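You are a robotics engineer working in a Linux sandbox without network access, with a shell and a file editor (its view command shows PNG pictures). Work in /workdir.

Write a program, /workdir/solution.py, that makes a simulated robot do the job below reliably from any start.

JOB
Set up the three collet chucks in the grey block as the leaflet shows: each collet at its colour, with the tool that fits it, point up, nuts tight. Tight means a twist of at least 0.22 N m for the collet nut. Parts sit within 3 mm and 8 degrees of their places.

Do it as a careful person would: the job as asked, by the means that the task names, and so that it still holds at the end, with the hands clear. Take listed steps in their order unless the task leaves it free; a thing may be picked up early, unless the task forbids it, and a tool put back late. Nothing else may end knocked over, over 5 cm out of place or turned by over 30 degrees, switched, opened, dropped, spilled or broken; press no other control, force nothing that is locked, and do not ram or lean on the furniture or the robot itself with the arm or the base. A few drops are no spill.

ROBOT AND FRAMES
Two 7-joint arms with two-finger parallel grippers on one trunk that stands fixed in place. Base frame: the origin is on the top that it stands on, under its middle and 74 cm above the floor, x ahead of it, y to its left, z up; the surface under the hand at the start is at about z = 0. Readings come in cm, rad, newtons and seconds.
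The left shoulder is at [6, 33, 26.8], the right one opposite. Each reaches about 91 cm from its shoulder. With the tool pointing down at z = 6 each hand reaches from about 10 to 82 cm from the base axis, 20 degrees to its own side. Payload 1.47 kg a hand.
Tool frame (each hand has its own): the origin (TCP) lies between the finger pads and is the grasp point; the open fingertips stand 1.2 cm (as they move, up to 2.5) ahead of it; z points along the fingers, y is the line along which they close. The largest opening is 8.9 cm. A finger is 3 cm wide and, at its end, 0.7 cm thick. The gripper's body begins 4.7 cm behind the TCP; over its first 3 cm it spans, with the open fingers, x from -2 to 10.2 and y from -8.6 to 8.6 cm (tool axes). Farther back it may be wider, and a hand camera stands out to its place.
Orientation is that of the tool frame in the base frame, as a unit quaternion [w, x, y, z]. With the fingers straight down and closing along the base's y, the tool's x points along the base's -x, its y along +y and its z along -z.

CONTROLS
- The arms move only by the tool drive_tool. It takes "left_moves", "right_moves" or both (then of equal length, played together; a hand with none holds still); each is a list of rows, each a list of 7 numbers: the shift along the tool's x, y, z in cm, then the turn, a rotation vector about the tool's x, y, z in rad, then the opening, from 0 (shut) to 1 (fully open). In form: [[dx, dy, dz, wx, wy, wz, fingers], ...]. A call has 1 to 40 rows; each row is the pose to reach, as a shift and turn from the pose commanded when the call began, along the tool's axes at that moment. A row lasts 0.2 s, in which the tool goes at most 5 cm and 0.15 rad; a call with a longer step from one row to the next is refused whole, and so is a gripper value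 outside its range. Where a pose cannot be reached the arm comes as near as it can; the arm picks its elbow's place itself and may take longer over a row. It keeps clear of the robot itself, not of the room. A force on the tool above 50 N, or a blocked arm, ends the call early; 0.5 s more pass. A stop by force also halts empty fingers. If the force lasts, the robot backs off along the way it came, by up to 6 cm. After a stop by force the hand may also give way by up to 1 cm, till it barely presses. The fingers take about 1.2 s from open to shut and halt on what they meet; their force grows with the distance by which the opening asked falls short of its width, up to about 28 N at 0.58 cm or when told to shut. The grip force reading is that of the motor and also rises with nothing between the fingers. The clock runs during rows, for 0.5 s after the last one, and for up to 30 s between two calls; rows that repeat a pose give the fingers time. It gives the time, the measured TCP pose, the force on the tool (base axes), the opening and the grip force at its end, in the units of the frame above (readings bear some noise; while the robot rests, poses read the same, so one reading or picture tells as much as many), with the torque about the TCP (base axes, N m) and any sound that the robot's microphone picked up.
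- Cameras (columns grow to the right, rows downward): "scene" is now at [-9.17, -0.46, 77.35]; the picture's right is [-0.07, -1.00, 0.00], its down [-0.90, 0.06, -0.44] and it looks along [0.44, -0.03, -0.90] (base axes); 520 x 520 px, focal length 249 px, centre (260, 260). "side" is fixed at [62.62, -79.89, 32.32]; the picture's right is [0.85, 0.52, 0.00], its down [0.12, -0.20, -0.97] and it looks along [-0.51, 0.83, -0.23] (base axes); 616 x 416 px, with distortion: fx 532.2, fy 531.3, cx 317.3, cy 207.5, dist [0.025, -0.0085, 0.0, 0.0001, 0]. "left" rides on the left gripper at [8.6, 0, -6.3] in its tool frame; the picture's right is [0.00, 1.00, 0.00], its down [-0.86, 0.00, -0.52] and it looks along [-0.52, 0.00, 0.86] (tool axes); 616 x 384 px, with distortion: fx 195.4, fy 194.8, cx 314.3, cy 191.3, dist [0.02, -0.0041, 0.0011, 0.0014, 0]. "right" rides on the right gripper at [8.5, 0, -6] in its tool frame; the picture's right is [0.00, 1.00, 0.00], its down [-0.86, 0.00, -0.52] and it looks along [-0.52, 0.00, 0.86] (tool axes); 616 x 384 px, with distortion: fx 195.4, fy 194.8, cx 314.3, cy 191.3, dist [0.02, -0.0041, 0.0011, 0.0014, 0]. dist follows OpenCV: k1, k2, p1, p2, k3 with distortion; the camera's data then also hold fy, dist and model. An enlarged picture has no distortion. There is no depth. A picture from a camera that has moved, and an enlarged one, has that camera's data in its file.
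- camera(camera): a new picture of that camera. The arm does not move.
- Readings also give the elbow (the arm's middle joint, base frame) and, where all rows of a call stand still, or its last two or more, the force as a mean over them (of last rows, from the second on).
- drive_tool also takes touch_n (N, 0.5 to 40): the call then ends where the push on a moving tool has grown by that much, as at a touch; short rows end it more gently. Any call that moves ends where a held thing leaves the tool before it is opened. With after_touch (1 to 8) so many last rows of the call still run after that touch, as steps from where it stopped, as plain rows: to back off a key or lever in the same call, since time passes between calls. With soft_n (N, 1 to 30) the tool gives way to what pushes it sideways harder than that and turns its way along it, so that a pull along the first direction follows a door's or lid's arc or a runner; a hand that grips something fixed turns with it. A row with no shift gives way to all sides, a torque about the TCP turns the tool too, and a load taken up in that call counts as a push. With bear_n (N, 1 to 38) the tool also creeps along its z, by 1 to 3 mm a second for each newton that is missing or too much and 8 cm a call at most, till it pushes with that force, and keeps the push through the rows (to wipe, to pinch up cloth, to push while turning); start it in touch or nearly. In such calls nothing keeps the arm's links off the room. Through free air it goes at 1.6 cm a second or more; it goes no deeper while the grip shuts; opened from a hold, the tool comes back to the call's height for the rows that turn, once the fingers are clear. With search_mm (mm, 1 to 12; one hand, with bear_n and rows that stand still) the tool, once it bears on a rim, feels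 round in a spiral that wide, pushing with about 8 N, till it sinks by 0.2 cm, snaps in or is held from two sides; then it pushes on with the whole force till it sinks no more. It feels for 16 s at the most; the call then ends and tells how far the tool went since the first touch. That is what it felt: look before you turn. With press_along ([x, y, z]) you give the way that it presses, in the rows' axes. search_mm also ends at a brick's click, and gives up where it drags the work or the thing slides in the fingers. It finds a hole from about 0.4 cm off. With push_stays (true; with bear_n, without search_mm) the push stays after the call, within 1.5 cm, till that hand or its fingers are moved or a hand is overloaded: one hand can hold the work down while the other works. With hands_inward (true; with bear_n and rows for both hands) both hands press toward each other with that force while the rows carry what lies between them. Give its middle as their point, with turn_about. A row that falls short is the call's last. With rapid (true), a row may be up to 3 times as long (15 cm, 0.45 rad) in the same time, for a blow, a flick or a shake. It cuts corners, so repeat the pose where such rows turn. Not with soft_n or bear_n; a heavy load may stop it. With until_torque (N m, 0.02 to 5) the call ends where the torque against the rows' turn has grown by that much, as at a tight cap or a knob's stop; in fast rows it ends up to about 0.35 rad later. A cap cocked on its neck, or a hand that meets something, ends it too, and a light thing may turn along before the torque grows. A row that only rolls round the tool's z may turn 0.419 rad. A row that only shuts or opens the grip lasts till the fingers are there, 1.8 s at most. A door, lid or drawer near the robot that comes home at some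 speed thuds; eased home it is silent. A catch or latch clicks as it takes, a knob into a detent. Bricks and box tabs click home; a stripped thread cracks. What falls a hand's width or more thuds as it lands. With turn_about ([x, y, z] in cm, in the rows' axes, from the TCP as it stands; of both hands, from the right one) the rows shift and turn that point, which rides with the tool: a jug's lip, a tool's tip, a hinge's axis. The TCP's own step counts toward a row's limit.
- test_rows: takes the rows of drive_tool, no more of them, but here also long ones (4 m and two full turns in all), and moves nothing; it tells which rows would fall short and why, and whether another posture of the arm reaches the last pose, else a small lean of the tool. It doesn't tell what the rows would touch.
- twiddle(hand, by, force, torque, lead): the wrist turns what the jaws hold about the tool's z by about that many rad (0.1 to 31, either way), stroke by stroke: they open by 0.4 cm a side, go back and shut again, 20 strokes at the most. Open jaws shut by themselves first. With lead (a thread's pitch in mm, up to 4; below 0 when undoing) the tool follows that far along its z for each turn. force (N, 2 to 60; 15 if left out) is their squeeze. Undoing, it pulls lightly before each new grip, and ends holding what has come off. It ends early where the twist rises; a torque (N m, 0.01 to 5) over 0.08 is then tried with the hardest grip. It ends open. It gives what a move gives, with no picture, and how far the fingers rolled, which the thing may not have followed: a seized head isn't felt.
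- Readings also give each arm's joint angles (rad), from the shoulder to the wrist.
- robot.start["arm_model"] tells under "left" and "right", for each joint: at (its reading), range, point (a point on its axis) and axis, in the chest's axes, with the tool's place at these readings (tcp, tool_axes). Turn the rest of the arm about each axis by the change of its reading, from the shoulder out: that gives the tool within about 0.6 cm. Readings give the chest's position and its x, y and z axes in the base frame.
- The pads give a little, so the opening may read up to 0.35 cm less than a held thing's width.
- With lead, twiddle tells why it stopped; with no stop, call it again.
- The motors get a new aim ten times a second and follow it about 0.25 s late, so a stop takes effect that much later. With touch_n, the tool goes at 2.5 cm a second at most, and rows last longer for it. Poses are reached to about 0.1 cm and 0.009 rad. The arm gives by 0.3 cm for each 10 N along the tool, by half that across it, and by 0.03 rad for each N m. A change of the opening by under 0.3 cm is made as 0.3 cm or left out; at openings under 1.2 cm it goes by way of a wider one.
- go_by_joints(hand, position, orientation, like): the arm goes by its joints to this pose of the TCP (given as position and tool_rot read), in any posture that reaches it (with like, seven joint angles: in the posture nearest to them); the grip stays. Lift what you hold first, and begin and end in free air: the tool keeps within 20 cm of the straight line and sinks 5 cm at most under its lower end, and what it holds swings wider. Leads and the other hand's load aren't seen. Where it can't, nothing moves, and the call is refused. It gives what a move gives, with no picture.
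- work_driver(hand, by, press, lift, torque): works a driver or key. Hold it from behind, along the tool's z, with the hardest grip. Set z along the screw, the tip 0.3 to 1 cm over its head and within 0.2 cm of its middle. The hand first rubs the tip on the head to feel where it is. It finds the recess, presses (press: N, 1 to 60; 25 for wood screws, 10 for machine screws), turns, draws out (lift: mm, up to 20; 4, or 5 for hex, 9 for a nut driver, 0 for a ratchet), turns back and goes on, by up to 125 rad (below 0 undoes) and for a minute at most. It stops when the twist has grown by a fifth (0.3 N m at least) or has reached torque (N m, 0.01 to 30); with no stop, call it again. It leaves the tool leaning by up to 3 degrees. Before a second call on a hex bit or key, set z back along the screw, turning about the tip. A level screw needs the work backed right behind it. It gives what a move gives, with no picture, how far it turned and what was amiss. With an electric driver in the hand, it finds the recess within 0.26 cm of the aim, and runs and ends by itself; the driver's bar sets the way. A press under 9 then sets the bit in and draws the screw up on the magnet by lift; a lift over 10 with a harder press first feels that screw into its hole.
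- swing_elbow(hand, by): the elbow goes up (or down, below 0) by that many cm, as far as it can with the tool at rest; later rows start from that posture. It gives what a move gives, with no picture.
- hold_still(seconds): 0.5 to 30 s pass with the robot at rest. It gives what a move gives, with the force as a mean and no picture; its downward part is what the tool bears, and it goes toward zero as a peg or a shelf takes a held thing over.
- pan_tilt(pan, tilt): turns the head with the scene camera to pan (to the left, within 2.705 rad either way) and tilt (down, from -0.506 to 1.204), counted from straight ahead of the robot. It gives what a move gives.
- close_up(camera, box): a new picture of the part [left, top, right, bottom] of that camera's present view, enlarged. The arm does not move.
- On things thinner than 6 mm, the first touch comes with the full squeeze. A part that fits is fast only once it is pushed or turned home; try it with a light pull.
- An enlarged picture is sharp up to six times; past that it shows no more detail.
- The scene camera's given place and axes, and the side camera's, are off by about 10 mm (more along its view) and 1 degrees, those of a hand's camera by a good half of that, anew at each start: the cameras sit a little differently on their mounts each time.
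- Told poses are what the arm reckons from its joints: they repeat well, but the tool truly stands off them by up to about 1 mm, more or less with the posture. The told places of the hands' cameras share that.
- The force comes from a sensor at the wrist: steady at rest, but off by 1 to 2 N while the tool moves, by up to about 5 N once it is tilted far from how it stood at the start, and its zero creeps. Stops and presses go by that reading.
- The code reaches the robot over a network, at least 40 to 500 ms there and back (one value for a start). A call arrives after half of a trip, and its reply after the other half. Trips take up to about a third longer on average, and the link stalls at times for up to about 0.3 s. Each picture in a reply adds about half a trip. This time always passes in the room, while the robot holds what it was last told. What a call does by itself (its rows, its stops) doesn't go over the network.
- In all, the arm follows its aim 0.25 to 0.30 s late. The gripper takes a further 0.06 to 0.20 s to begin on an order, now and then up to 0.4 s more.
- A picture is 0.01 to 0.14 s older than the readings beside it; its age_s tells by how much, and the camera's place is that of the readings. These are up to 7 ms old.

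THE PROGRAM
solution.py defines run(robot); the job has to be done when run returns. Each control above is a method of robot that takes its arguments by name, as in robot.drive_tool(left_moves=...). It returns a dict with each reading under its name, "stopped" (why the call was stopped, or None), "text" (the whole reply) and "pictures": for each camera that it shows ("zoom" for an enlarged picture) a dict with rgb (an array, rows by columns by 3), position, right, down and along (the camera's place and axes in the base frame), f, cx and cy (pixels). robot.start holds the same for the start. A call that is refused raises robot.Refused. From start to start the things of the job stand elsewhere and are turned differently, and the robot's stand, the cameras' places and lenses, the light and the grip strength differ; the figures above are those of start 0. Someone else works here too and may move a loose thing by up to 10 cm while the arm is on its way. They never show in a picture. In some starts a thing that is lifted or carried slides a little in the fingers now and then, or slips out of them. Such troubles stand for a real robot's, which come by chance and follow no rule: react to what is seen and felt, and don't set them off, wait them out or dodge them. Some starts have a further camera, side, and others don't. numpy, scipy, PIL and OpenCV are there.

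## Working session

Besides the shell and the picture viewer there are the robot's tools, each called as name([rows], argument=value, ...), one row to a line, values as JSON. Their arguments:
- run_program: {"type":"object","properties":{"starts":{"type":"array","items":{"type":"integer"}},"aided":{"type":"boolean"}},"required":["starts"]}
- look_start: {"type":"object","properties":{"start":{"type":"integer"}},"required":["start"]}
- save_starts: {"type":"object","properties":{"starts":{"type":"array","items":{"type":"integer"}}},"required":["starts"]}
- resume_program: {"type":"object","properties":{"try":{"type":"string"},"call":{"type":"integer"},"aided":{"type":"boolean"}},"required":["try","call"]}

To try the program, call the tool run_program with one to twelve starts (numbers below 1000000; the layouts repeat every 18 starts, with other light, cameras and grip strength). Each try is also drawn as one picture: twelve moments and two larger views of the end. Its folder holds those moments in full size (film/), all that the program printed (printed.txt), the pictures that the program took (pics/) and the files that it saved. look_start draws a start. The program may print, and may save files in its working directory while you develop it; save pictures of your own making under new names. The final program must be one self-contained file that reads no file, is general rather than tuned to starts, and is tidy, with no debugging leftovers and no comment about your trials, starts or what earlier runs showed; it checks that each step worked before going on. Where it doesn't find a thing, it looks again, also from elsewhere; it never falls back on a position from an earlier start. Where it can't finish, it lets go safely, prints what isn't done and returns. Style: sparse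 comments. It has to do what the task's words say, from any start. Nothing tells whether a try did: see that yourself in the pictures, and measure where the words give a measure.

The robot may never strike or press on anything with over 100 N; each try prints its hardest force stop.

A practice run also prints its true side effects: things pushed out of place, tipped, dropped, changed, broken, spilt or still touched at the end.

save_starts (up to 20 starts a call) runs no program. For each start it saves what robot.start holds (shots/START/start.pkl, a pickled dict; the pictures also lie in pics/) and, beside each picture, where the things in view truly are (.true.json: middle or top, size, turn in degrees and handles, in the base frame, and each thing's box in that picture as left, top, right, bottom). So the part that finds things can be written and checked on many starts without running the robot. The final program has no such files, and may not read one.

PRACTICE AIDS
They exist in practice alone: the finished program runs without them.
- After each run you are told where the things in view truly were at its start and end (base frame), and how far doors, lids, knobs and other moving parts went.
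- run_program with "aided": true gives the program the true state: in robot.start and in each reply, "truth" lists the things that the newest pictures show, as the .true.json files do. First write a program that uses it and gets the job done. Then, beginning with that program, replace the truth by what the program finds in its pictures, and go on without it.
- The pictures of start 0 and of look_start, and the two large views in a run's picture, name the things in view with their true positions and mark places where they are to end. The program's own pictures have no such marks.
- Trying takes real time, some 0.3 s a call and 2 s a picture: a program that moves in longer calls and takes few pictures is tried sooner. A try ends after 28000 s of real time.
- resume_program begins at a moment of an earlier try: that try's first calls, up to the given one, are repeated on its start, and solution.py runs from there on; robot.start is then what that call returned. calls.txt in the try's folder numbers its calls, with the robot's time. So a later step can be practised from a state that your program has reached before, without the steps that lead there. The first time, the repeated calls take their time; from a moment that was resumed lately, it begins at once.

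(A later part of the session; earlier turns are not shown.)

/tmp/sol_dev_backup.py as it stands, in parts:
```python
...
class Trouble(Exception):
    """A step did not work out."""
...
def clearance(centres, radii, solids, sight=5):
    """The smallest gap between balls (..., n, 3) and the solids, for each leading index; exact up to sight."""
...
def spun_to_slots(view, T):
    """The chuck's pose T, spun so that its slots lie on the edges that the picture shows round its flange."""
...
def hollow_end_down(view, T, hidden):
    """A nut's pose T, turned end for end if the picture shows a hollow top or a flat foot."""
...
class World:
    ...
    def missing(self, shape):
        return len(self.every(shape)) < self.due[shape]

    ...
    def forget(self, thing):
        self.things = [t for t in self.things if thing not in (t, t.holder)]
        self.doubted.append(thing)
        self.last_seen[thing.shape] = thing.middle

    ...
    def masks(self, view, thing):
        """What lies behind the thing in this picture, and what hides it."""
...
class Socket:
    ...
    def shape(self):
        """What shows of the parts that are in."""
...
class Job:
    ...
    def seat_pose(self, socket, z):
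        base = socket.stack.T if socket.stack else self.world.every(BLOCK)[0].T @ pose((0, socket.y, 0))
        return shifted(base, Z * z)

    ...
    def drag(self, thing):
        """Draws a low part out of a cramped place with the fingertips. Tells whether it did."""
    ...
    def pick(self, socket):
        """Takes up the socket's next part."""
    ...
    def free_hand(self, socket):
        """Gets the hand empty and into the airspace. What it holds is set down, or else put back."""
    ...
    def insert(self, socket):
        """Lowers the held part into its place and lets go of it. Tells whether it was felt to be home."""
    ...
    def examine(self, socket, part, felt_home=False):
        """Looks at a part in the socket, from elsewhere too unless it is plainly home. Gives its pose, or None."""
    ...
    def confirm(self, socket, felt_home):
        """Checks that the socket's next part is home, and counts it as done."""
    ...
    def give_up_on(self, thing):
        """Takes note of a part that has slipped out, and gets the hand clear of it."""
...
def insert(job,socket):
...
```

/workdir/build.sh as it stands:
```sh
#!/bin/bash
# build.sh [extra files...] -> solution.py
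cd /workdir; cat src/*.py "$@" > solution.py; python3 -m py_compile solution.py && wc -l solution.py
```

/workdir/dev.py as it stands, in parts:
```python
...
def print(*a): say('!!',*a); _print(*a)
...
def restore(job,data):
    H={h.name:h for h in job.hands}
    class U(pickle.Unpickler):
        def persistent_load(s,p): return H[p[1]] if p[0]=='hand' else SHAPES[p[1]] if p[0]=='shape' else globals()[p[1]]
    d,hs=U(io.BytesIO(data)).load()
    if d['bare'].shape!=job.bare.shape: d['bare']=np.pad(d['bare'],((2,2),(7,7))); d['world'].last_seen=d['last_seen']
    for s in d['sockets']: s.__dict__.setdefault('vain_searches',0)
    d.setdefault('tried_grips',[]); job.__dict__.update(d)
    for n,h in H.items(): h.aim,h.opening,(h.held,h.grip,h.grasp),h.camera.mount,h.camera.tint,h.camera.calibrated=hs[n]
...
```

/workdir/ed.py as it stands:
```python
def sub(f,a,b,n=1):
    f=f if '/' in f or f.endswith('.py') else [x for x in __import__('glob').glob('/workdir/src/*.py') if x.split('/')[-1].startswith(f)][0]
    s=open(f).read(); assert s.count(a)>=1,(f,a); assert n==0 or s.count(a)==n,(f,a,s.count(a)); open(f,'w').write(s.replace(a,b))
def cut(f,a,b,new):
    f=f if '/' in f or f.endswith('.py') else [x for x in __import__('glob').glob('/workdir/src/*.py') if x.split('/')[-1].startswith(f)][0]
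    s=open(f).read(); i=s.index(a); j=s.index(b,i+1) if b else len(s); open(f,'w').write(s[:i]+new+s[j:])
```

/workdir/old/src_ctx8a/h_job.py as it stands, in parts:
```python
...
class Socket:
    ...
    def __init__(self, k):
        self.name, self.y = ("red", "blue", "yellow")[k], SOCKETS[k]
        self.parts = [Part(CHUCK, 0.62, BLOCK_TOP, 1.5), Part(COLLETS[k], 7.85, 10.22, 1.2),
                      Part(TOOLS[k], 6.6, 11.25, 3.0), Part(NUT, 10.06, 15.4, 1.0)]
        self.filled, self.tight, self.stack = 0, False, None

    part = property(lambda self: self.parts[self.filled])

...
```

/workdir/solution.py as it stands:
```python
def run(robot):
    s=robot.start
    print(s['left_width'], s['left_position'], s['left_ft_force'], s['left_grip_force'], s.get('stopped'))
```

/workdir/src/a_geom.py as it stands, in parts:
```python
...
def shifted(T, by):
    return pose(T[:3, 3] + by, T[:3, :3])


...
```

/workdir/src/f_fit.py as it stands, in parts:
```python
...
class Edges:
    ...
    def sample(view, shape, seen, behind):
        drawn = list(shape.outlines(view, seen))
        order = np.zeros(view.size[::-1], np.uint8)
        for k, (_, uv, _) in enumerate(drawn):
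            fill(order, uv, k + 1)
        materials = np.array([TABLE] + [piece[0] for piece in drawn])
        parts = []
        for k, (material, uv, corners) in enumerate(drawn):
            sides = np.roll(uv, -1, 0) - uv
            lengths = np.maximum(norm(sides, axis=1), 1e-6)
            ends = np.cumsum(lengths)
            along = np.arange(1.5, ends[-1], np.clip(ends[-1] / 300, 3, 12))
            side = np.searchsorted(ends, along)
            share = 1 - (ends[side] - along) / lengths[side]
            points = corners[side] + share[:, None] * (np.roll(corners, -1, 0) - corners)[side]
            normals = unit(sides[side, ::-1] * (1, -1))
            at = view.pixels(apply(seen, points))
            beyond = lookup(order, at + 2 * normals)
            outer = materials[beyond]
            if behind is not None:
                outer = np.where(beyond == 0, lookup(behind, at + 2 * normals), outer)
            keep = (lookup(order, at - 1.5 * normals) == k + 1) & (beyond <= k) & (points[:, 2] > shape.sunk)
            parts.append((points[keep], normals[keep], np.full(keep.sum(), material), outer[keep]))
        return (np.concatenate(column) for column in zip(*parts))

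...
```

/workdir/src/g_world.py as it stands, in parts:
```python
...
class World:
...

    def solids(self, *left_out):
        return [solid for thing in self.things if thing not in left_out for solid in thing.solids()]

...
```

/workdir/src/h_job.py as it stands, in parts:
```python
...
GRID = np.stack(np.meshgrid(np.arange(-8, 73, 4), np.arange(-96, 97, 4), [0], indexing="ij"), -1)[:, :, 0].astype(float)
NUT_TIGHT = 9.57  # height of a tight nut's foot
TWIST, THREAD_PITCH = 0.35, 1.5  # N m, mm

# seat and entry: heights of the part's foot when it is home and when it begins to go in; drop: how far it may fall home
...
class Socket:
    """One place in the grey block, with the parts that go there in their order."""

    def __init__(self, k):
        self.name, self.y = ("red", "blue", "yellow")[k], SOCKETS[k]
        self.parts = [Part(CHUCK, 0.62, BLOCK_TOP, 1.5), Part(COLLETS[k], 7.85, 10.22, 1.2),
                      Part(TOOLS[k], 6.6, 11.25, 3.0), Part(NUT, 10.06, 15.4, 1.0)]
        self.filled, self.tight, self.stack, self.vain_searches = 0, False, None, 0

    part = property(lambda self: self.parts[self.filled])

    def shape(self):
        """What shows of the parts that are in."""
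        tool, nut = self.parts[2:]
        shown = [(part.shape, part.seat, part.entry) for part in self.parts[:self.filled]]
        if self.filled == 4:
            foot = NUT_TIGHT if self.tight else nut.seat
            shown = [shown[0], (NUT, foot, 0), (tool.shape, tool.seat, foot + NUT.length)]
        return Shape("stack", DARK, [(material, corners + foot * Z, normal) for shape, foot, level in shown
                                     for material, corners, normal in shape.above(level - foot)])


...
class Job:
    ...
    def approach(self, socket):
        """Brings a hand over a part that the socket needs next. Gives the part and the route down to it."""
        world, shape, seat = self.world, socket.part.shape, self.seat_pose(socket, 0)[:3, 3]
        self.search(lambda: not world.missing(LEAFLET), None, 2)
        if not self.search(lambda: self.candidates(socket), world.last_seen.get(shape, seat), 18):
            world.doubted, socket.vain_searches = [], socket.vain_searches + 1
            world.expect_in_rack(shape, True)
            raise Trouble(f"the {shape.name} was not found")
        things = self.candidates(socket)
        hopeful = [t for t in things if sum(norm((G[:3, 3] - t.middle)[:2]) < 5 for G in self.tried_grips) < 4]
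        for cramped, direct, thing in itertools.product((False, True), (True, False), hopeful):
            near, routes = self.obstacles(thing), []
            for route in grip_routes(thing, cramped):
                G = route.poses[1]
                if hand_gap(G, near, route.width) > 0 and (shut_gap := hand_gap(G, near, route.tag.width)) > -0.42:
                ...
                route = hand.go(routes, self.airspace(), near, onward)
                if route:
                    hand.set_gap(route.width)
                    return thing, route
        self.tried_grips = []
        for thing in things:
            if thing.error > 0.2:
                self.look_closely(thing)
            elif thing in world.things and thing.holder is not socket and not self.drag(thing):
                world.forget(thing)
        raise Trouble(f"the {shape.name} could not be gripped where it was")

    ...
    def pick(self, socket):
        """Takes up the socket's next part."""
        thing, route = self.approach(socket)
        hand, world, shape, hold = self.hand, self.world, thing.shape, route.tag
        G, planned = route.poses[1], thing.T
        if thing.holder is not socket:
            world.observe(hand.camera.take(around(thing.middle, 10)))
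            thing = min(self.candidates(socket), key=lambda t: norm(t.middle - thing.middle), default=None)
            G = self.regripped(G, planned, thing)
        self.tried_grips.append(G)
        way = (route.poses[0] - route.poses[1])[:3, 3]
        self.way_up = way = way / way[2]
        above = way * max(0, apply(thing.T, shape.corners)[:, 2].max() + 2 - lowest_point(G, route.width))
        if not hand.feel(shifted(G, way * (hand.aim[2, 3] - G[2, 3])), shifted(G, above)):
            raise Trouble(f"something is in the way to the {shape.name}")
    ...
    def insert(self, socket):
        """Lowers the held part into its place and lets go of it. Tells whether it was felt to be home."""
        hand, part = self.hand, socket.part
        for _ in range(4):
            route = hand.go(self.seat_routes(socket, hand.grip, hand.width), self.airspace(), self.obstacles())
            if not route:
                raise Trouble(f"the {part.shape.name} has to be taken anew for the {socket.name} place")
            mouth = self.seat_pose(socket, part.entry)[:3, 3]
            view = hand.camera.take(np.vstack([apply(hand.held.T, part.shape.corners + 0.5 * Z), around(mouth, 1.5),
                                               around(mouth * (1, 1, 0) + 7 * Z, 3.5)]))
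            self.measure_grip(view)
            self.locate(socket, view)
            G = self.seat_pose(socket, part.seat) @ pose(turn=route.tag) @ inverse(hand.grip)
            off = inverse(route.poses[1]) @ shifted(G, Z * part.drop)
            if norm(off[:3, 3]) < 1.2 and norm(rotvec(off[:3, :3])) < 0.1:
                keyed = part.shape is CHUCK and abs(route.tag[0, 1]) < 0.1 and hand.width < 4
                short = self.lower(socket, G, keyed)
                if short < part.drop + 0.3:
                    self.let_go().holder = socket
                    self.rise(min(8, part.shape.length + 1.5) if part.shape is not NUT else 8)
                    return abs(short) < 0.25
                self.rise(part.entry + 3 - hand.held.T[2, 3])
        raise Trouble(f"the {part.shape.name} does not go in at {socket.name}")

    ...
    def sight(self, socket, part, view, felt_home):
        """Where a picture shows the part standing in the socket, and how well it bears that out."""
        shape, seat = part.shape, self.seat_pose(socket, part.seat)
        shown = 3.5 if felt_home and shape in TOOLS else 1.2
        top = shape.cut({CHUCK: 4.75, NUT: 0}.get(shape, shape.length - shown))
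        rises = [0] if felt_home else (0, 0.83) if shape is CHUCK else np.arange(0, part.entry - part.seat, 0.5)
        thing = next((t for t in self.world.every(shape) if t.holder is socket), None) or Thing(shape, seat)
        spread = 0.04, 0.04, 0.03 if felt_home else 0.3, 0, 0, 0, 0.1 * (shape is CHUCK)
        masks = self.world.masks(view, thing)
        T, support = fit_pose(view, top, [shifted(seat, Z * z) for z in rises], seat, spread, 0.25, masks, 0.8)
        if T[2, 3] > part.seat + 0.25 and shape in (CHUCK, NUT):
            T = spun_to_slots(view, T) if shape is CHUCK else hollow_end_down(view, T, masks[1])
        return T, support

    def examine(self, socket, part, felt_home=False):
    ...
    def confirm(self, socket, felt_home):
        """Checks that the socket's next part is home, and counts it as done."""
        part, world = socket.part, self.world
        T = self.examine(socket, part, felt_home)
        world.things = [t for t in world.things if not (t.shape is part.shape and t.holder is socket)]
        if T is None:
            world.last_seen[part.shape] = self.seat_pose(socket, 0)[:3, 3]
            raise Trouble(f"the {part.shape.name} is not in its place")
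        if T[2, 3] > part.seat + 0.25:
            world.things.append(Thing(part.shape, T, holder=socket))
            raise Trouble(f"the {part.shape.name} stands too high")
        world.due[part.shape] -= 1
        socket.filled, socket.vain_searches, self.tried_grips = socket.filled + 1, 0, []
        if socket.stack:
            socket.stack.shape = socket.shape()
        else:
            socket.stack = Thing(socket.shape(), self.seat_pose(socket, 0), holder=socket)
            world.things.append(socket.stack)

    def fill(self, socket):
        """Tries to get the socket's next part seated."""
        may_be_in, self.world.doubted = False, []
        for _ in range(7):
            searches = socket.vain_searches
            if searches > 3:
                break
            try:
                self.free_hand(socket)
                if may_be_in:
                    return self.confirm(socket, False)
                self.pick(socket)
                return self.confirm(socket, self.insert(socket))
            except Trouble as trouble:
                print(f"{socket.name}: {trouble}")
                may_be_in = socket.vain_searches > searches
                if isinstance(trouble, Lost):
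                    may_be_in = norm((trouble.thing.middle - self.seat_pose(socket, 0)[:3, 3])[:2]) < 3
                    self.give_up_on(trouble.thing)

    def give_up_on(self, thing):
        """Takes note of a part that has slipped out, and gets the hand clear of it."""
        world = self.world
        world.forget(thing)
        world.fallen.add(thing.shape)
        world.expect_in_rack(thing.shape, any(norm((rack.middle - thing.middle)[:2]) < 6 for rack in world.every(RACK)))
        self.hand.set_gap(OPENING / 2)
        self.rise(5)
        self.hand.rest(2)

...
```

View /workdir/v/a.png

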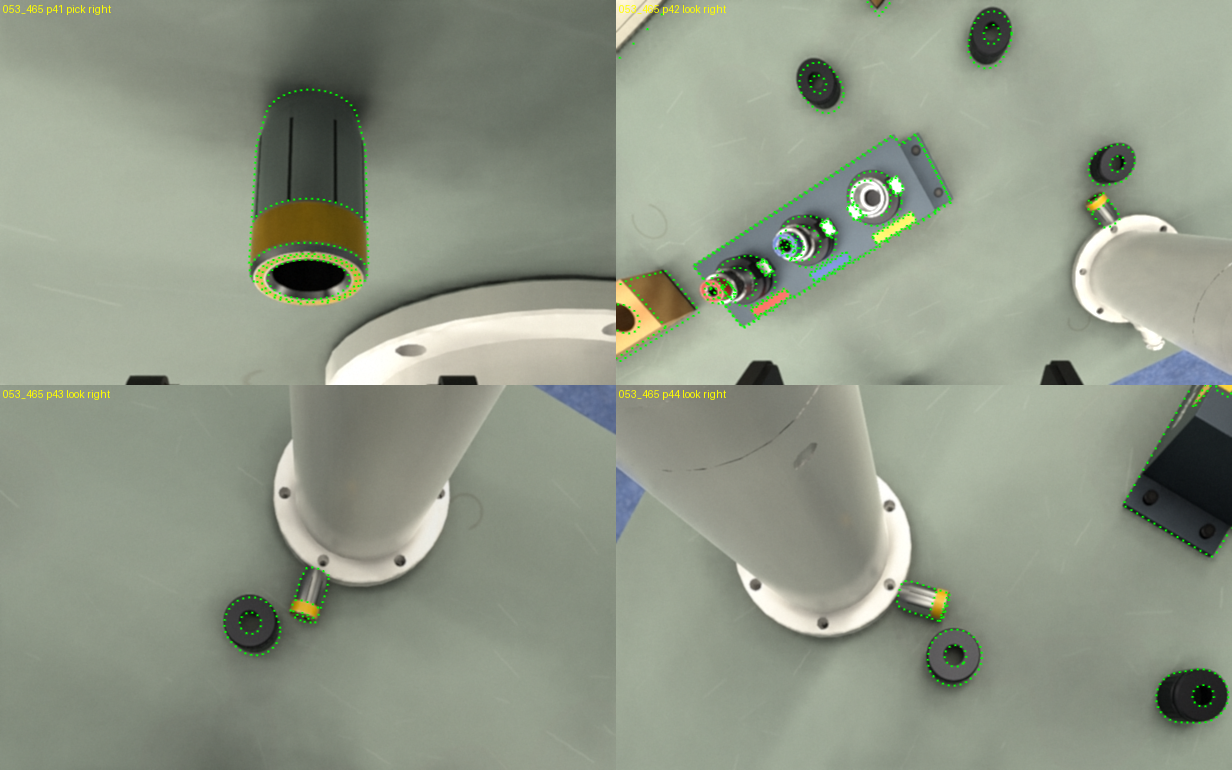

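```bash
cd /workdir && cat fake.py; cat t8.py
```

```text
# kinematic stand-in for planning tests:  python3 fake.py LAYOUTS
import sys,json
import lg; from lg import *
def truth(n):
    T={}
    for f in glob.glob(f'/workdir/shots/{n%18}/pics/*.true.json'):
        for t in json.load(open(f))['things']: T[t['name'],tuple(np.round(t['centre']))]=t
    return list(T.values())
def true_things(n,rng):
    out=[]
    for t in truth(n):
        sh=BY.get(t['name'],BLOCK); R=rot(Z*rad(t['yaw']+(90 if sh in(CARRIER,RACK,LEAFLET,CHUCK) else 0)))
        if t['tilt']>45: R=rot(Z*rad(LYING.get((n,round(t['centre'][0])),t['yaw'])))@rot(Y*rad(t['tilt']))@rot(Z*rng.uniform(0,0.001))
        T=pose(np.array(t['centre'])-R@Z*sh.length/2,R)
        if t['tilt']>45: T=sh.settled(T)
        if sh is LEAFLET: T[2,3]=0
        out.append(Thing(sh,T,0.3))
    return out
LYING={(0, 21): 130, (4, 29): 2, (4, 26): -46, (6, 15): 61, (7, 19): 144, (10, 23): -175, (11, 18): -176, (11, 37): 17, (14, 50): 31, (16, 26): 111}
BLOCKS={0:(27,-5),1:(27,5),2:(27,-20),3:(22,-30),4:(27,-25),5:(27,5),6:(22,-20),7:(22,-10),8:(27,-15),9:(27,-15),10:(27,5),11:(27,-15),12:(27,-15),13:(27,-5),14:(27,-10),15:(27,-5),16:(27,-10),17:(27,-15)}
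class Refused(Exception): pass
class Fake:
    Refused=Refused
    def __init__(s,n):
        s.start=pickle.load(open(f'/workdir/shots/{n}/start.pkl','rb')); s.t=0; s.calls=0; s.job=None
        chest=pose(s.start["chest position"], np.transpose(s.start["chest axes"]))
        s.ch={h:Chain(s.start['arm_model'][h],chest) for h in('left','right')}
        s.q={h:np.array(s.start[h+'_joint angles']) for h in s.ch}; s.w={h:8.88 for h in s.ch}; s.grab=3; s.start.update(s.read())
    def T(s,h): return s.ch[h].tools(s.q[h][None])[0]
    def read(s,stopped=None):
        r=dict(stopped=stopped,text=''); s.calls+=1
        for h in s.ch:
            T=s.T(h); x,y,z,w=Rotation.from_matrix(T[:3,:3]).as_quat()
            r.update({h+'_position':T[:3,3],h+'_tool_rot':[w,x,y,z],h+'_joint angles':s.q[h],h+'_width':s.w[h],h+'_ft_force':[0,0,0],h+'_torque':[0,0,0]})
        return r
    def play(s,a):
        h='left' if 'left_moves' in a else 'right'; rows=np.array(a[h+'_moves']); T0=s.T(h); q=s.q[h][None]; ok=True; last=T0
        for r in rows:
            T=T0@pose(r[:3],rot(r[3:6]))
            for U in between(last,T,3,.15): q,m=s.ch[h].solve(q,U[None],4)
            ok&=m[0]<.3; last=T
        return h,q[0],ok,rows
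    def drive_tool(s,**a):
        h,q,ok,rows=s.play(a); s.q[h]=q; s.t+=.2*len(rows)+.8
        P=[pose()]+[pose(r[:3],rot(r[3:6])) for r in rows]
        for A,B in zip(P,P[1:]):
            D=inverse(A)@B; assert norm(D[:3,3])<=5 and norm(rotvec(D[:3,:3]))<=.15,D
        if not ok: say('   fell short')
        s.w[h]=rows[-1,6]*8.88 or s.grab
        return s.read()
    def test_rows(s,**a): return dict(text='every row is in reach' if s.play(a)[2] else 'short')
    def go_by_joints(s,hand,position,orientation,like):
        w,x,y,z=orientation; q,m=s.ch[hand].solve(np.array([like]),pose(position,Rotation.from_quat([x,y,z,w]).as_matrix())[None],10)
        s.t+=3; s.q[hand]=q[0]; return s.read()
    def hold_still(s,seconds): s.t+=seconds; return s.read()
    def twiddle(s,**a): s.t+=80; return s.read('torque asked for')
LOG=[]
def say(*a): LOG.append(' '.join(map(str,a))); VERBOSE and print(*a)
VERBOSE=False
lg.print=lambda *a:say('!!',*a)
Camera.take=lambda s,p:View.__new__(View)
View.T=np.eye(4)
World.observe=lambda s,v:None
World.refine=lambda s,*a:1.0
Job.locate=lambda *a:None
lg.spun_to_slots=lambda v,T:T
Job.measure_grip=lambda *a:1.0
Job.examine=lambda j,s,p,f=0:j.seat_pose(s,p.seat)
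Camera.calibrate=lambda s,p:setattr(s,'calibrated',True)
Job.employ=lambda j,h,p:j.use(h)
_pick=Job.pick
def pick(j,s,*a): say('== pick',s.name,s.part.shape.name); return _pick(j,s,*a)
Job.pick=pick
_go=Hand.go
def go(h,routes,*a,**k):
    t=time.time(); r=_go(h,routes,*a,**k); c=sys._getframe(1).f_code.co_name
    if r and isinstance(r.tag,Hold): h.robot.grab=r.tag.width
    if c!='park' or not r: say(('go' if r and r.cost<4 else '!! go'),c,h.name,f'FAILED {len(routes)}' if not r else f'{r.poses[-1][:3,3].round(1)} yaw {np.degrees(bearing(-r.poses[-1][:3,0])):.0f} pitch {np.degrees(np.arcsin(r.poses[-1][2,0])):.0f} cost {r.cost:.1f} J6 {h.q[5]:.1f}',f'{time.time()-t:.1f}s')
    return r
Hand.go=go
def make(n,seed=0):
    r=Fake(n); j=Job(r); j.world.things=true_things(n,np.random.default_rng(seed))
    run=f'024_{n}' if n<9 else f'025_{n}'; W=unstate([e for e in entries(run) if 'checkpoint' in e][-1]['state'])[0]['world']
    j.world.things+=[t for t in W.things if t.shape is not BLOCK and j.world.missing(t.shape) and all(norm((t.middle-u.middle)[:2])>2 for u in j.world.every(t.shape))]
    if not j.world.every(BLOCK): j.world.things.append(Thing(BLOCK,pose((*BLOCKS[n],0))))
    for t in j.world.things:
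        if t.shape in TOOLS: t.holder=j.world.every(RACK)[0]
    j.bare[:]=1
    j.search=lambda done,*a:done()
    return r,j
if __name__=='__main__':
    VERBOSE='v' in sys.argv
    for n in np.ravel(eval(sys.argv[1])).tolist():
        LOG.clear(); t=time.time(); r,j=make(n)
        try: j.do()
        except Trouble as e: say('!! STOP',e)
        print('layout',n,f'{time.time()-t:.0f}s calls {r.calls} sim {r.t:.0f}s undone {len(j.undone())}')
        if not VERBOSE:
            out=[f'{p} | {l}' for k,l in enumerate(LOG) if '!!' in l for p in [[x for x in LOG[:k] if '==' in x][-1]]]
            print('\n'.join(list(dict.fromkeys(re.sub(r' [\d.]+s$','',o) for o in out))[:8]))
# a marginal pick under perturbation: python3 t8.py LAYOUT STAGE K SEEDS
from fake import *
import fake
World.forget=lambda j,t:None
def case(n,stage,k,seed):
    r,j=make(n); rng=np.random.default_rng(seed)
    for t in j.world.things:
        if not t.holder: t.T=shifted(t.T,rng.normal(0,0.1,3)*(1,1,0))
    for s in j.sockets:
        for st in range(stage+(j.sockets.index(s)<k)):
            t=j.world.every(s.part.shape)[0]; t.holder=s; t.T=j.seat_pose(s,s.part.seat); j.world.expect_in_rack(t.shape,False); j.confirm(s,True)
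    for u in j.world.things:
        if u.shape is not LEAFLET: u.error=rng.uniform(.12,.3)
    LOG.clear(); t0=time.time(); j.fill(j.sockets[k]); print('SEED',seed,'filled',j.sockets[k].filled>stage,round(time.time()-t0)); print('\n'.join('   '+l for l in LOG if '==' not in l)[:1500])
n,stage,k=map(int,sys.argv[1:4])
for seed in eval(sys.argv[4]): case(n,stage,k,seed)
```

```bash
cd /workdir && cat > /tmp/e.py <<'EOF'
import sys; sys.path.insert(0,'/workdir')
from ed import *
sub('f_','''        parts = []
        for k, (material, uv, corners) in enumerate(drawn):''','''        parts = [(np.zeros((0, 3)), np.zeros((0, 2)), materials[:0], materials[:0])]
        for k, (material, uv, corners) in enumerate(drawn):''')
sub('h_','''        rises = [0] if felt_home else (0, 0.83) if shape is CHUCK else np.arange(0, part.entry - part.seat, 0.5)
''','''        rises = [0] if felt_home else (0, ON_KEYS) if shape is CHUCK else np.arange(0, part.entry - part.seat, 0.5)
''')
sub('h_','''        if T[2, 3] > part.seat + 0.25 and shape in (CHUCK, NUT):
            T = spun_to_slots(view, T) if shape is CHUCK else hollow_end_down(view, T, masks[1])
        return T, support
''','''        rise = T[2, 3] - part.seat
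        if rise > 0.25 and shape is CHUCK:
            T = spun_to_slots(view, shifted(T, Z * max(0, ON_KEYS - rise)))
        if rise > 0.25 and shape is NUT:
            T = hollow_end_down(view, T, masks[1])
        return T, support
''')
sub('h_','''NUT_TIGHT = 9.57  # height of a tight nut's foot
''','''NUT_TIGHT = 9.57  # height of a tight nut's foot
ON_KEYS = 0.86  # how far above its seat a chuck stands on the keys
''')
EOF
python3 /tmp/e.py; cat src/a_geom.py; grep -h "SIGHT.*chuck.*dz 0\.[3-9]\|SIGHT.*chuck.*dz 1" runs/04*/say.txt runs/05*/say.txt | cut -c1-120 | awk 'NR%3==0' | head -40
```

```text
"""Sets up the three collet chucks in the grey block: chucks, collets, tools, nuts (cm, rad, N)."""
import itertools
from collections import deque, namedtuple

import cv2
import numpy as np
from scipy.ndimage import gaussian_filter1d
from scipy.spatial.transform import Rotation


class Trouble(Exception):
    """A step did not work out."""


# ---------------------------------------------------------------- poses and solids

X, Y, Z = np.eye(3)
rad = np.radians
norm = np.linalg.norm


def unit(v):
    return v / np.maximum(norm(v, axis=-1, keepdims=True), 1e-9)


def wrap(angle, period=2 * np.pi):
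    return (angle + period / 2) % period - period / 2


def rot(vector):
    return Rotation.from_rotvec(vector).as_matrix()


def rotvec(matrix):
    return Rotation.from_matrix(matrix).as_rotvec()


def pose(at=(0, 0, 0), turn=np.eye(3)):
    T = np.eye(4)
    T[:3, :3], T[:3, 3] = turn, at
    return T


def inverse(T):
    return pose(-T[:3, 3] @ T[:3, :3], T[:3, :3].T)


def apply(T, points):
    return np.asarray(points, float) @ T[:3, :3].T + T[:3, 3]


def shifted(T, by):
    return pose(T[:3, 3] + by, T[:3, :3])


def turned(T, vector, about):
    R = rot(vector)
    return pose(about + R @ (T[:3, 3] - about), R @ T[:3, :3])


def swing(a, b):
    """The shortest rotation vector that takes direction a to direction b."""
    normal = np.cross(a, b)
    return (unit(normal) if norm(normal) > 1e-6 else unit(np.cross(a, X + 2 * Y))) * np.arctan2(norm(normal), a @ b)


def angle_between(a, b):
    return np.arccos(np.clip(unit(a) @ unit(b), -1, 1))


def bearing(v):
    return np.arctan2(v[1], v[0])


def heading(angle):
    return np.array([np.cos(angle), np.sin(angle), 0])


def facing(yaw, pitch=0):
    """Fingers down, the camera looking towards yaw; a positive pitch raises the camera's side."""
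    return rot(Z * yaw) @ np.diag([-1.0, 1, -1]) @ rot(Y * pitch)


def between(A, B, step, turn):
    """Poses along the straight way from A (left out) to B."""
    shift, spin = B[:3, 3] - A[:3, 3], rotvec(A[:3, :3].T @ B[:3, :3])
    n = max(1, int(np.ceil(max(norm(shift) / step, norm(spin) / turn))))
    return [pose(A[:3, 3] + shift * k / n, A[:3, :3] @ rot(spin * k / n)) for k in range(1, n + 1)]


SPHERE = np.array([np.sqrt(1 - z * z) * heading(2.4 * k) + z * Z for k, z in enumerate(np.linspace(-0.99, 0.99, 80))])


def around(point, radius):
    return point + radius * SPHERE


class Solid:
    """A box (three half sizes) or a cylinder (radius, half length) to keep clear of."""

    def __init__(self, T, half, slack=0.0):
        self.T, self.back, self.half, self.slack = T, inverse(T), np.array(half, float), slack

    @classmethod
    def rod(cls, a, b, radius, slack=0.0):
        a, b = np.array(a, float), np.array(b, float)
        return cls(pose((a + b) / 2, rot(swing(Z, unit(b - a)))), (radius, norm(b - a) / 2), slack)

    @classmethod
    def ball(cls, centre, radius):
        return cls(pose(centre), (0, 0, 0), radius)

    def corners(self):
        core = np.sign(SPHERE) * self.half if len(self.half) == 3 else np.column_stack(
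            [unit(SPHERE[:, :2]) * self.half[0], np.clip(1.6 * SPHERE[:, 2], -1, 1) * self.half[1]])
        return apply(self.T, core + self.slack * SPHERE)

    def distance(self, points):
        p = np.abs(apply(self.back, points))
        if len(self.half) == 2:
            p = np.stack([np.hypot(p[..., 0], p[..., 1]), p[..., 2]], -1)
        p -= self.half
        return norm(np.maximum(p, 0), axis=-1) + np.minimum(p.max(-1), 0) - self.slack


def clearance(centres, radii, solids, sight=5):
    """The smallest gap between balls (..., n, 3) and the solids, for each leading index; exact up to sight."""
    gap = np.full(centres.shape[:-2], 20.0)
    flat = centres.reshape(-1, 3)
    sizes = np.broadcast_to(radii, centres.shape[:-1]).ravel()
    for solid in solids:
        near = np.flatnonzero(norm(flat - solid.T[:3, 3], axis=1) - sizes < norm(solid.half) + solid.slack + sight)
        if len(near):
            gaps = np.full(len(flat), 20.0)
            gaps[near] = solid.distance(flat[near]) - sizes[near]
            gap = np.minimum(gap, gaps.reshape(centres.shape[:-1]).min(-1))
    return gap
[131 p25 505s]  SIGHT False chuck sup 0.65 dz 0.94 true-est [-0.08 -0.04 -0.06] tilt 0/0.0 yaw -0.3
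[191 p37 662s]  SIGHT False chuck sup 0.65 dz 0.85 true-est [ 0.01 -0.06  0.03] tilt 0/0.0 yaw -0.1
[45 p11 149s]  SIGHT False chuck sup 0.51 dz 0.78 true-est [-0.09  0.03  0.1 ] tilt 0/0.0 yaw 8.4
[81 p21 231s]  SIGHT False chuck sup 0.79 dz 0.82 true-est [-0.1   0.02  0.06] tilt 0/0.0 yaw 0.4
[150 p33 379s]  SIGHT False chuck sup 0.61 dz 0.97 true-est [ 0.08  0.04 -0.09] tilt 0/0.0 yaw 1.0
[55 p14 203s]  SIGHT False chuck sup 0.72 dz 0.93 true-est [ 0.11  0.04 -0.05] tilt 0/0.0 yaw -0.1
[149 p34 327s]  SIGHT False chuck sup 0.53 dz 0.72 true-est [ 0.05 -0.01  0.16] tilt 0/0.0 yaw 0.7
[117 p28 278s]  SIGHT False chuck sup 0.72 dz 0.80 true-est [-0.03 -0.03  0.08] tilt 0/0.0 yaw -0.3
[81 p18 243s]  SIGHT False chuck sup 0.67 dz 0.82 true-est [ 0.12 -0.03  0.06] tilt 0/0.0 yaw 0.8
[125 p29 350s]  SIGHT False chuck sup 0.71 dz 0.92 true-est [ 0.05  0.04 -0.04] tilt 0/0.0 yaw 0.2
[40 p9 132s]  SIGHT False chuck sup 0.59 dz 0.93 true-est [ 0.06  0.06 -0.05] tilt 0/0.0 yaw 0.9
[85 p21 232s]  SIGHT False chuck sup 0.56 dz 0.72 true-est [-0.14  0.13  0.16] tilt 0/0.0 yaw 9.3
[69 p19 238s]  SIGHT False chuck sup 0.86 dz 0.89 true-est [ 0.11  0.01 -0.01] tilt 0/0.0 yaw 0.0
[58 p16 240s]  SIGHT False chuck sup 0.84 dz 0.90 true-est [ 0.05 -0.05 -0.02] tilt 0/0.0 yaw -0.1
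[137 p31 459s]  SIGHT False chuck sup 0.63 dz 0.81 true-est [-0.06 -0.07  0.07] tilt 0/0.0 yaw -0.3
[81 p22 308s]  SIGHT False chuck sup 0.62 dz 0.89 true-est [ 0.09  0.18 -0.01] tilt 0/0.0 yaw 0.0
[80 p21 226s]  SIGHT False chuck sup 0.53 dz 0.76 true-est [-0.01 -0.03  0.12] tilt 0/0.0 yaw 10.6
[123 p29 343s]  SIGHT False chuck sup 0.81 dz 0.98 true-est [ 0.02 -0.02 -0.1 ] tilt 0/0.0 yaw 0.1
[153 p32 454s]  SIGHT False chuck sup 0.21 dz 0.91 true-est [-0.06  7.62 -0.83] tilt 1/0.0 yaw 47.0
[199 p44 584s]  SIGHT False chuck sup 0.65 dz 0.85 true-est [-0.05 -0.14  0.03] tilt 0/0.0 yaw -1.2
[142 p36 462s]  SIGHT False chuck sup 0.64 dz 0.73 true-est [-0.06  0.05  0.15] tilt 0/0.0 yaw -1.6
[552 p110 1540s]  SIGHT False chuck sup 0.37 dz 0.69 true-est [-0.06 -0.04  0.9 ] tilt 0/0.0 yaw -79.3
[653 p135 1735s]  SIGHT False chuck sup 0.32 dz 0.52 true-est [-0.08  0.06  1.07] tilt 0/0.0 yaw -63.6
[131 p30 387s]  SIGHT False chuck sup 0.74 dz 0.83 true-est [0.04 0.04 0.05] tilt 0/0.0 yaw 0.4
[64 p17 149s]  SIGHT False chuck sup 0.22 dz 0.72 true-est [12.7  12.54 -1.34] tilt 0/0.0 yaw 32.3
[98 p23 287s]  SIGHT False chuck sup 0.55 dz 0.83 true-est [-0.02 -0.08  0.05] tilt 0/0.0 yaw -36.5
[111 p24 306s]  SIGHT False chuck sup 0.48 dz 0.75 true-est [0.04 0.03 0.13] tilt 0/0.0 yaw 38.2
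```

```bash
cd /workdir && cat > /tmp/e.py <<'EOF'
import sys; sys.path.insert(0,'/workdir')
from ed import *
sub('h_','ON_KEYS = 0.86','ON_KEYS = 0.88')
sub('h_','shifted(T, Z * max(0, ON_KEYS - rise))','shifted(T, Z * (ON_KEYS - rise))')
sub('h_','''        self.filled, self.tight, self.stack, self.vain_searches = 0, False, None, 0
''','''        self.filled, self.tight, self.stack = 0, False, None
        self.unclear, self.vain_searches = False, 0
''')
sub('h_','''    """One place in the grey block, with the parts that go there in their order."""''','''    """One place in the grey block and its parts in their order. It is unclear if a missing part may be in it."""''')
sub('h_','''            world.doubted, socket.vain_searches = [], socket.vain_searches + 1
''','''            world.doubted, socket.unclear, socket.vain_searches = [], True, socket.vain_searches + 1
''')
sub('h_','''        G, planned = route.poses[1], thing.T
        if thing.holder is not socket:
''','''        G, planned, socket.unclear = route.poses[1], thing.T, thing.holder is socket
        if thing.holder is not socket:
''')
sub('h_','''        raise Trouble(f"the {part.shape.name} does not go in at {socket.name}")''','''        socket.unclear = True
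        raise Trouble(f"the {part.shape.name} does not go in at {socket.name}")''')
sub('h_','''        part, world = socket.part, self.world
        T = self.examine(socket, part, felt_home)
''','''        part, world = socket.part, self.world
        T, socket.unclear = self.examine(socket, part, felt_home), False
''')
cut('h_','''        may_be_in, self.world.doubted = False, []''','''    def give_up_on''','''        self.world.doubted = []
        for _ in range(7):
            if socket.vain_searches > 3:
                break
            try:
                self.free_hand(socket)
                if socket.unclear and self.world.missing(socket.part.shape):
                    return self.confirm(socket, False)
                self.pick(socket)
                return self.confirm(socket, self.insert(socket))
            except Trouble as trouble:
                print(f"{socket.name}: {trouble}")
                if isinstance(trouble, Lost):
                    socket.unclear = norm((trouble.thing.middle - self.seat_pose(socket, 0)[:3, 3])[:2]) < 3
                    self.give_up_on(trouble.thing)

''')
sub('h_','''            elif thing in world.things and thing.holder is not socket and not self.drag(thing):
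                world.forget(thing)
''','''            elif thing in world.things and thing.holder is not socket and not any(map(self.drag, world.cluster(thing))):
                world.forget(thing)
''')
sub('g_','''    def solids(self, *left_out):
        return [solid for thing in self.things''','''    def cluster(self, thing):
        """A part and, the nearest first, the loose ones that may keep the fingers from it."""
        near = [t for t in self.things if t is not thing and t.shape.round and not t.holder
                and clearance(t.middle[None], t.shape.span, thing.solids()) < 3]
        return [thing] + sorted(near, key=lambda t: norm(t.middle - thing.middle))

    def solids(self, *left_out):
        return [solid for thing in self.things''')
sub('dev.py',"s.__dict__.setdefault('vain_searches',0)","s.__dict__.setdefault('vain_searches',0); s.__dict__.setdefault('unclear',False)")
EOF
python3 /tmp/e.py; ./build.sh
for s in 456 459 460 461 466 467; do echo == $s; grep -n -A40 "SABOTAGE drop silver" runs/053_start$s/say.txt | grep "SABOT\|observe\|refine silver\|!!\|DRAG" | cut -c1-150 | head -12; done
```

```text
2207 solution.py
== 456
160:[254 p59 809s] SABOTAGE drop silver reamer [ 31.61 -27.06  17.34]
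162-[256 p59 815s] !! blue: the silver reamer slipped out of the fingers
167-[263 p60 838s] observe eye [ 32. -28.  45.] missing []
170-[267 p61 853s] observe eye [ 17. -28.  22.] missing []
171-[267 p61 853s] !! blue: the silver reamer could not be gripped where it was
184-[293 p62 929s] observe eye [ 19. -39.  27.] missing []
185-[293 p62 929s] DRAG True silver reamer [('silver reamer', [31.7, -26.8, 4.4], 0)]
186-[293 p62 929s] !! blue: the silver reamer could not be gripped where it was
189-[296 p63 947s] observe eye [ 33. -23.  33.] missing []
190-[296 p63 947s] !! blue: the silver reamer could not be gripped where it was
193-[300 p64 963s] observe eye [ 15. -18.  26.] missing []
194-[300 p64 963s] !! blue: the silver reamer could not be gripped where it was
== 459
142:[254 p53 756s] SABOTAGE drop silver reamer [ 38.86 -23.85  17.32]
144-[256 p53 760s] !! blue: the silver reamer slipped out of the fingers
149-[263 p54 776s] observe eye [ 35. -32.  44.] missing []
156-[274 p55 811s] observe eye [ 24. -27.  26.] missing []
157-[274 p55 811s] !! blue: the silver reamer could not be gripped where it was
160-[276 p55 824s] DRAG False silver reamer [('silver reamer', [38.9, -23.8, 4.4], 0)]
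161-[276 p55 824s] !! blue: the silver reamer could not be gripped where it was
166-[281 p56 833s] observe eye [ 32. -24.  36.] missing []
169-[285 p57 849s] observe eye [ 22. -23.  22.] missing []
170-[285 p57 849s] !! blue: the silver reamer could not be gripped where it was
178-[306 p58 895s] observe eye [ 17. -11.  29.] missing []
179-[306 p58 895s] DRAG False silver reamer [('silver reamer', [38.9, -23.8, 4.4], 0)]
== 460
167:[279 p56 1239s] SABOTAGE drop silver reamer [ 37.76 -11.63  17.65]
169-[281 p56 1243s] !! blue: the silver reamer slipped out of the fingers
174-[288 p57 1255s] observe eye [ 36. -12.  36.] missing ['silver reamer']
179-[295 p58 1274s] observe eye [40. 12. 36.] missing []
190-[308 p59 1298s] observe eye [24.  1. 27.] missing []
191-[308 p59 1298s] !! blue: the silver reamer could not be gripped where it was
195-[316 p60 1321s] observe eye [ 43. -16.  23.] missing ['silver reamer']
196-[316 p60 1321s] !! blue: a part has been moved
200-[320 p61 1330s] observe eye [ 48. -23.  35.] missing ['silver reamer']
202-[323 p62 1337s] observe eye [ 52. -40.  35.] missing []
206-[329 p63 1349s] observe eye [50. -7. 23.] missing []
== 461
156:[270 p56 761s] SABOTAGE drop silver reamer [ 31.73 -16.99  20.15]
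158-[272 p56 765s] !! blue: the silver reamer slipped out of the fingers
163-[279 p57 781s] observe eye [ 32. -16.  36.] missing []
166-[282 p58 796s] observe eye [37. -9. 26.] missing []
167-[282 p58 796s] !! blue: the silver reamer could not be gripped where it was
170-[286 p59 806s] observe eye [ 42. -17.  24.] missing []
171-[288 p60 811s]  refine silver reamer sup 0.84 [ 31.95 -17.05   0.  ] true-est [-0.15  0.05  0.  ] tilt 0/0.0
183-[302 p63 856s] observe eye [ 33. -31.  26.] missing []
196-[322 p67 915s] observe eye [ 21. -31.  27.] missing []
== 466
167:[295 p58 852s] SABOTAGE drop silver reamer [ 31.35 -20.13  21.45]
169-[297 p58 854s] !! blue: the silver reamer slipped out of the fingers
174-[304 p59 872s] observe eye [ 32. -20.  45.] missing []
187-[316 p60 897s] observe eye [30. -9. 26.] missing []
188-[316 p60 897s] !! blue: the silver reamer could not be gripped where it was
193-[325 p61 932s] observe eye [ 41. -21.  18.] missing []
194-[325 p61 932s] !! blue: a part has been moved
197-[329 p62 942s] observe eye [ 41. -20.  24.] missing []
198-[331 p63 946s]  refine silver reamer sup 0.75 [ 31.53 -19.82   0.  ] true-est [-0.13  0.02  0.  ] tilt 0/0.0
== 467
136:[234 p54 677s] SABOTAGE drop silver reamer [ 37.86 -29.15  17.7 ]
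138-[236 p54 680s] !! blue: the silver reamer slipped out of the fingers
143-[243 p55 693s] observe eye [ 36. -28.  36.] missing []
146-[246 p56 704s] observe eye [ 39. -37.  21.] missing []
147-[246 p56 704s] !! blue: the silver reamer could not be gripped where it was
150-[248 p56 712s] DRAG False silver reamer [('silver reamer', [41.8, -33.3, 0.5], 90)]
151-[248 p56 712s] !! blue: the silver reamer could not be gripped where it was
156-[253 p57 722s] observe eye [ 40. -39.  35.] missing ['silver reamer']
158-[256 p58 729s] observe eye [ 44. -52.  36.] missing []
160-[259 p59 739s] observe eye [ 41. -37.  22.] missing []
161-[259 p59 739s] !! blue: the silver reamer could not be gripped where it was
164-[262 p59 749s] DRAG False silver reamer [('silver reamer', [41.8, -33.3, 0.5], 90)]
```

```bash
cd /workdir && python3 lg.py 053_456:60,61 053_459:54,56 053_460:57,58 053_461:57 053_466:59 053_467:55 cols=3
```

```text
(no output)
```

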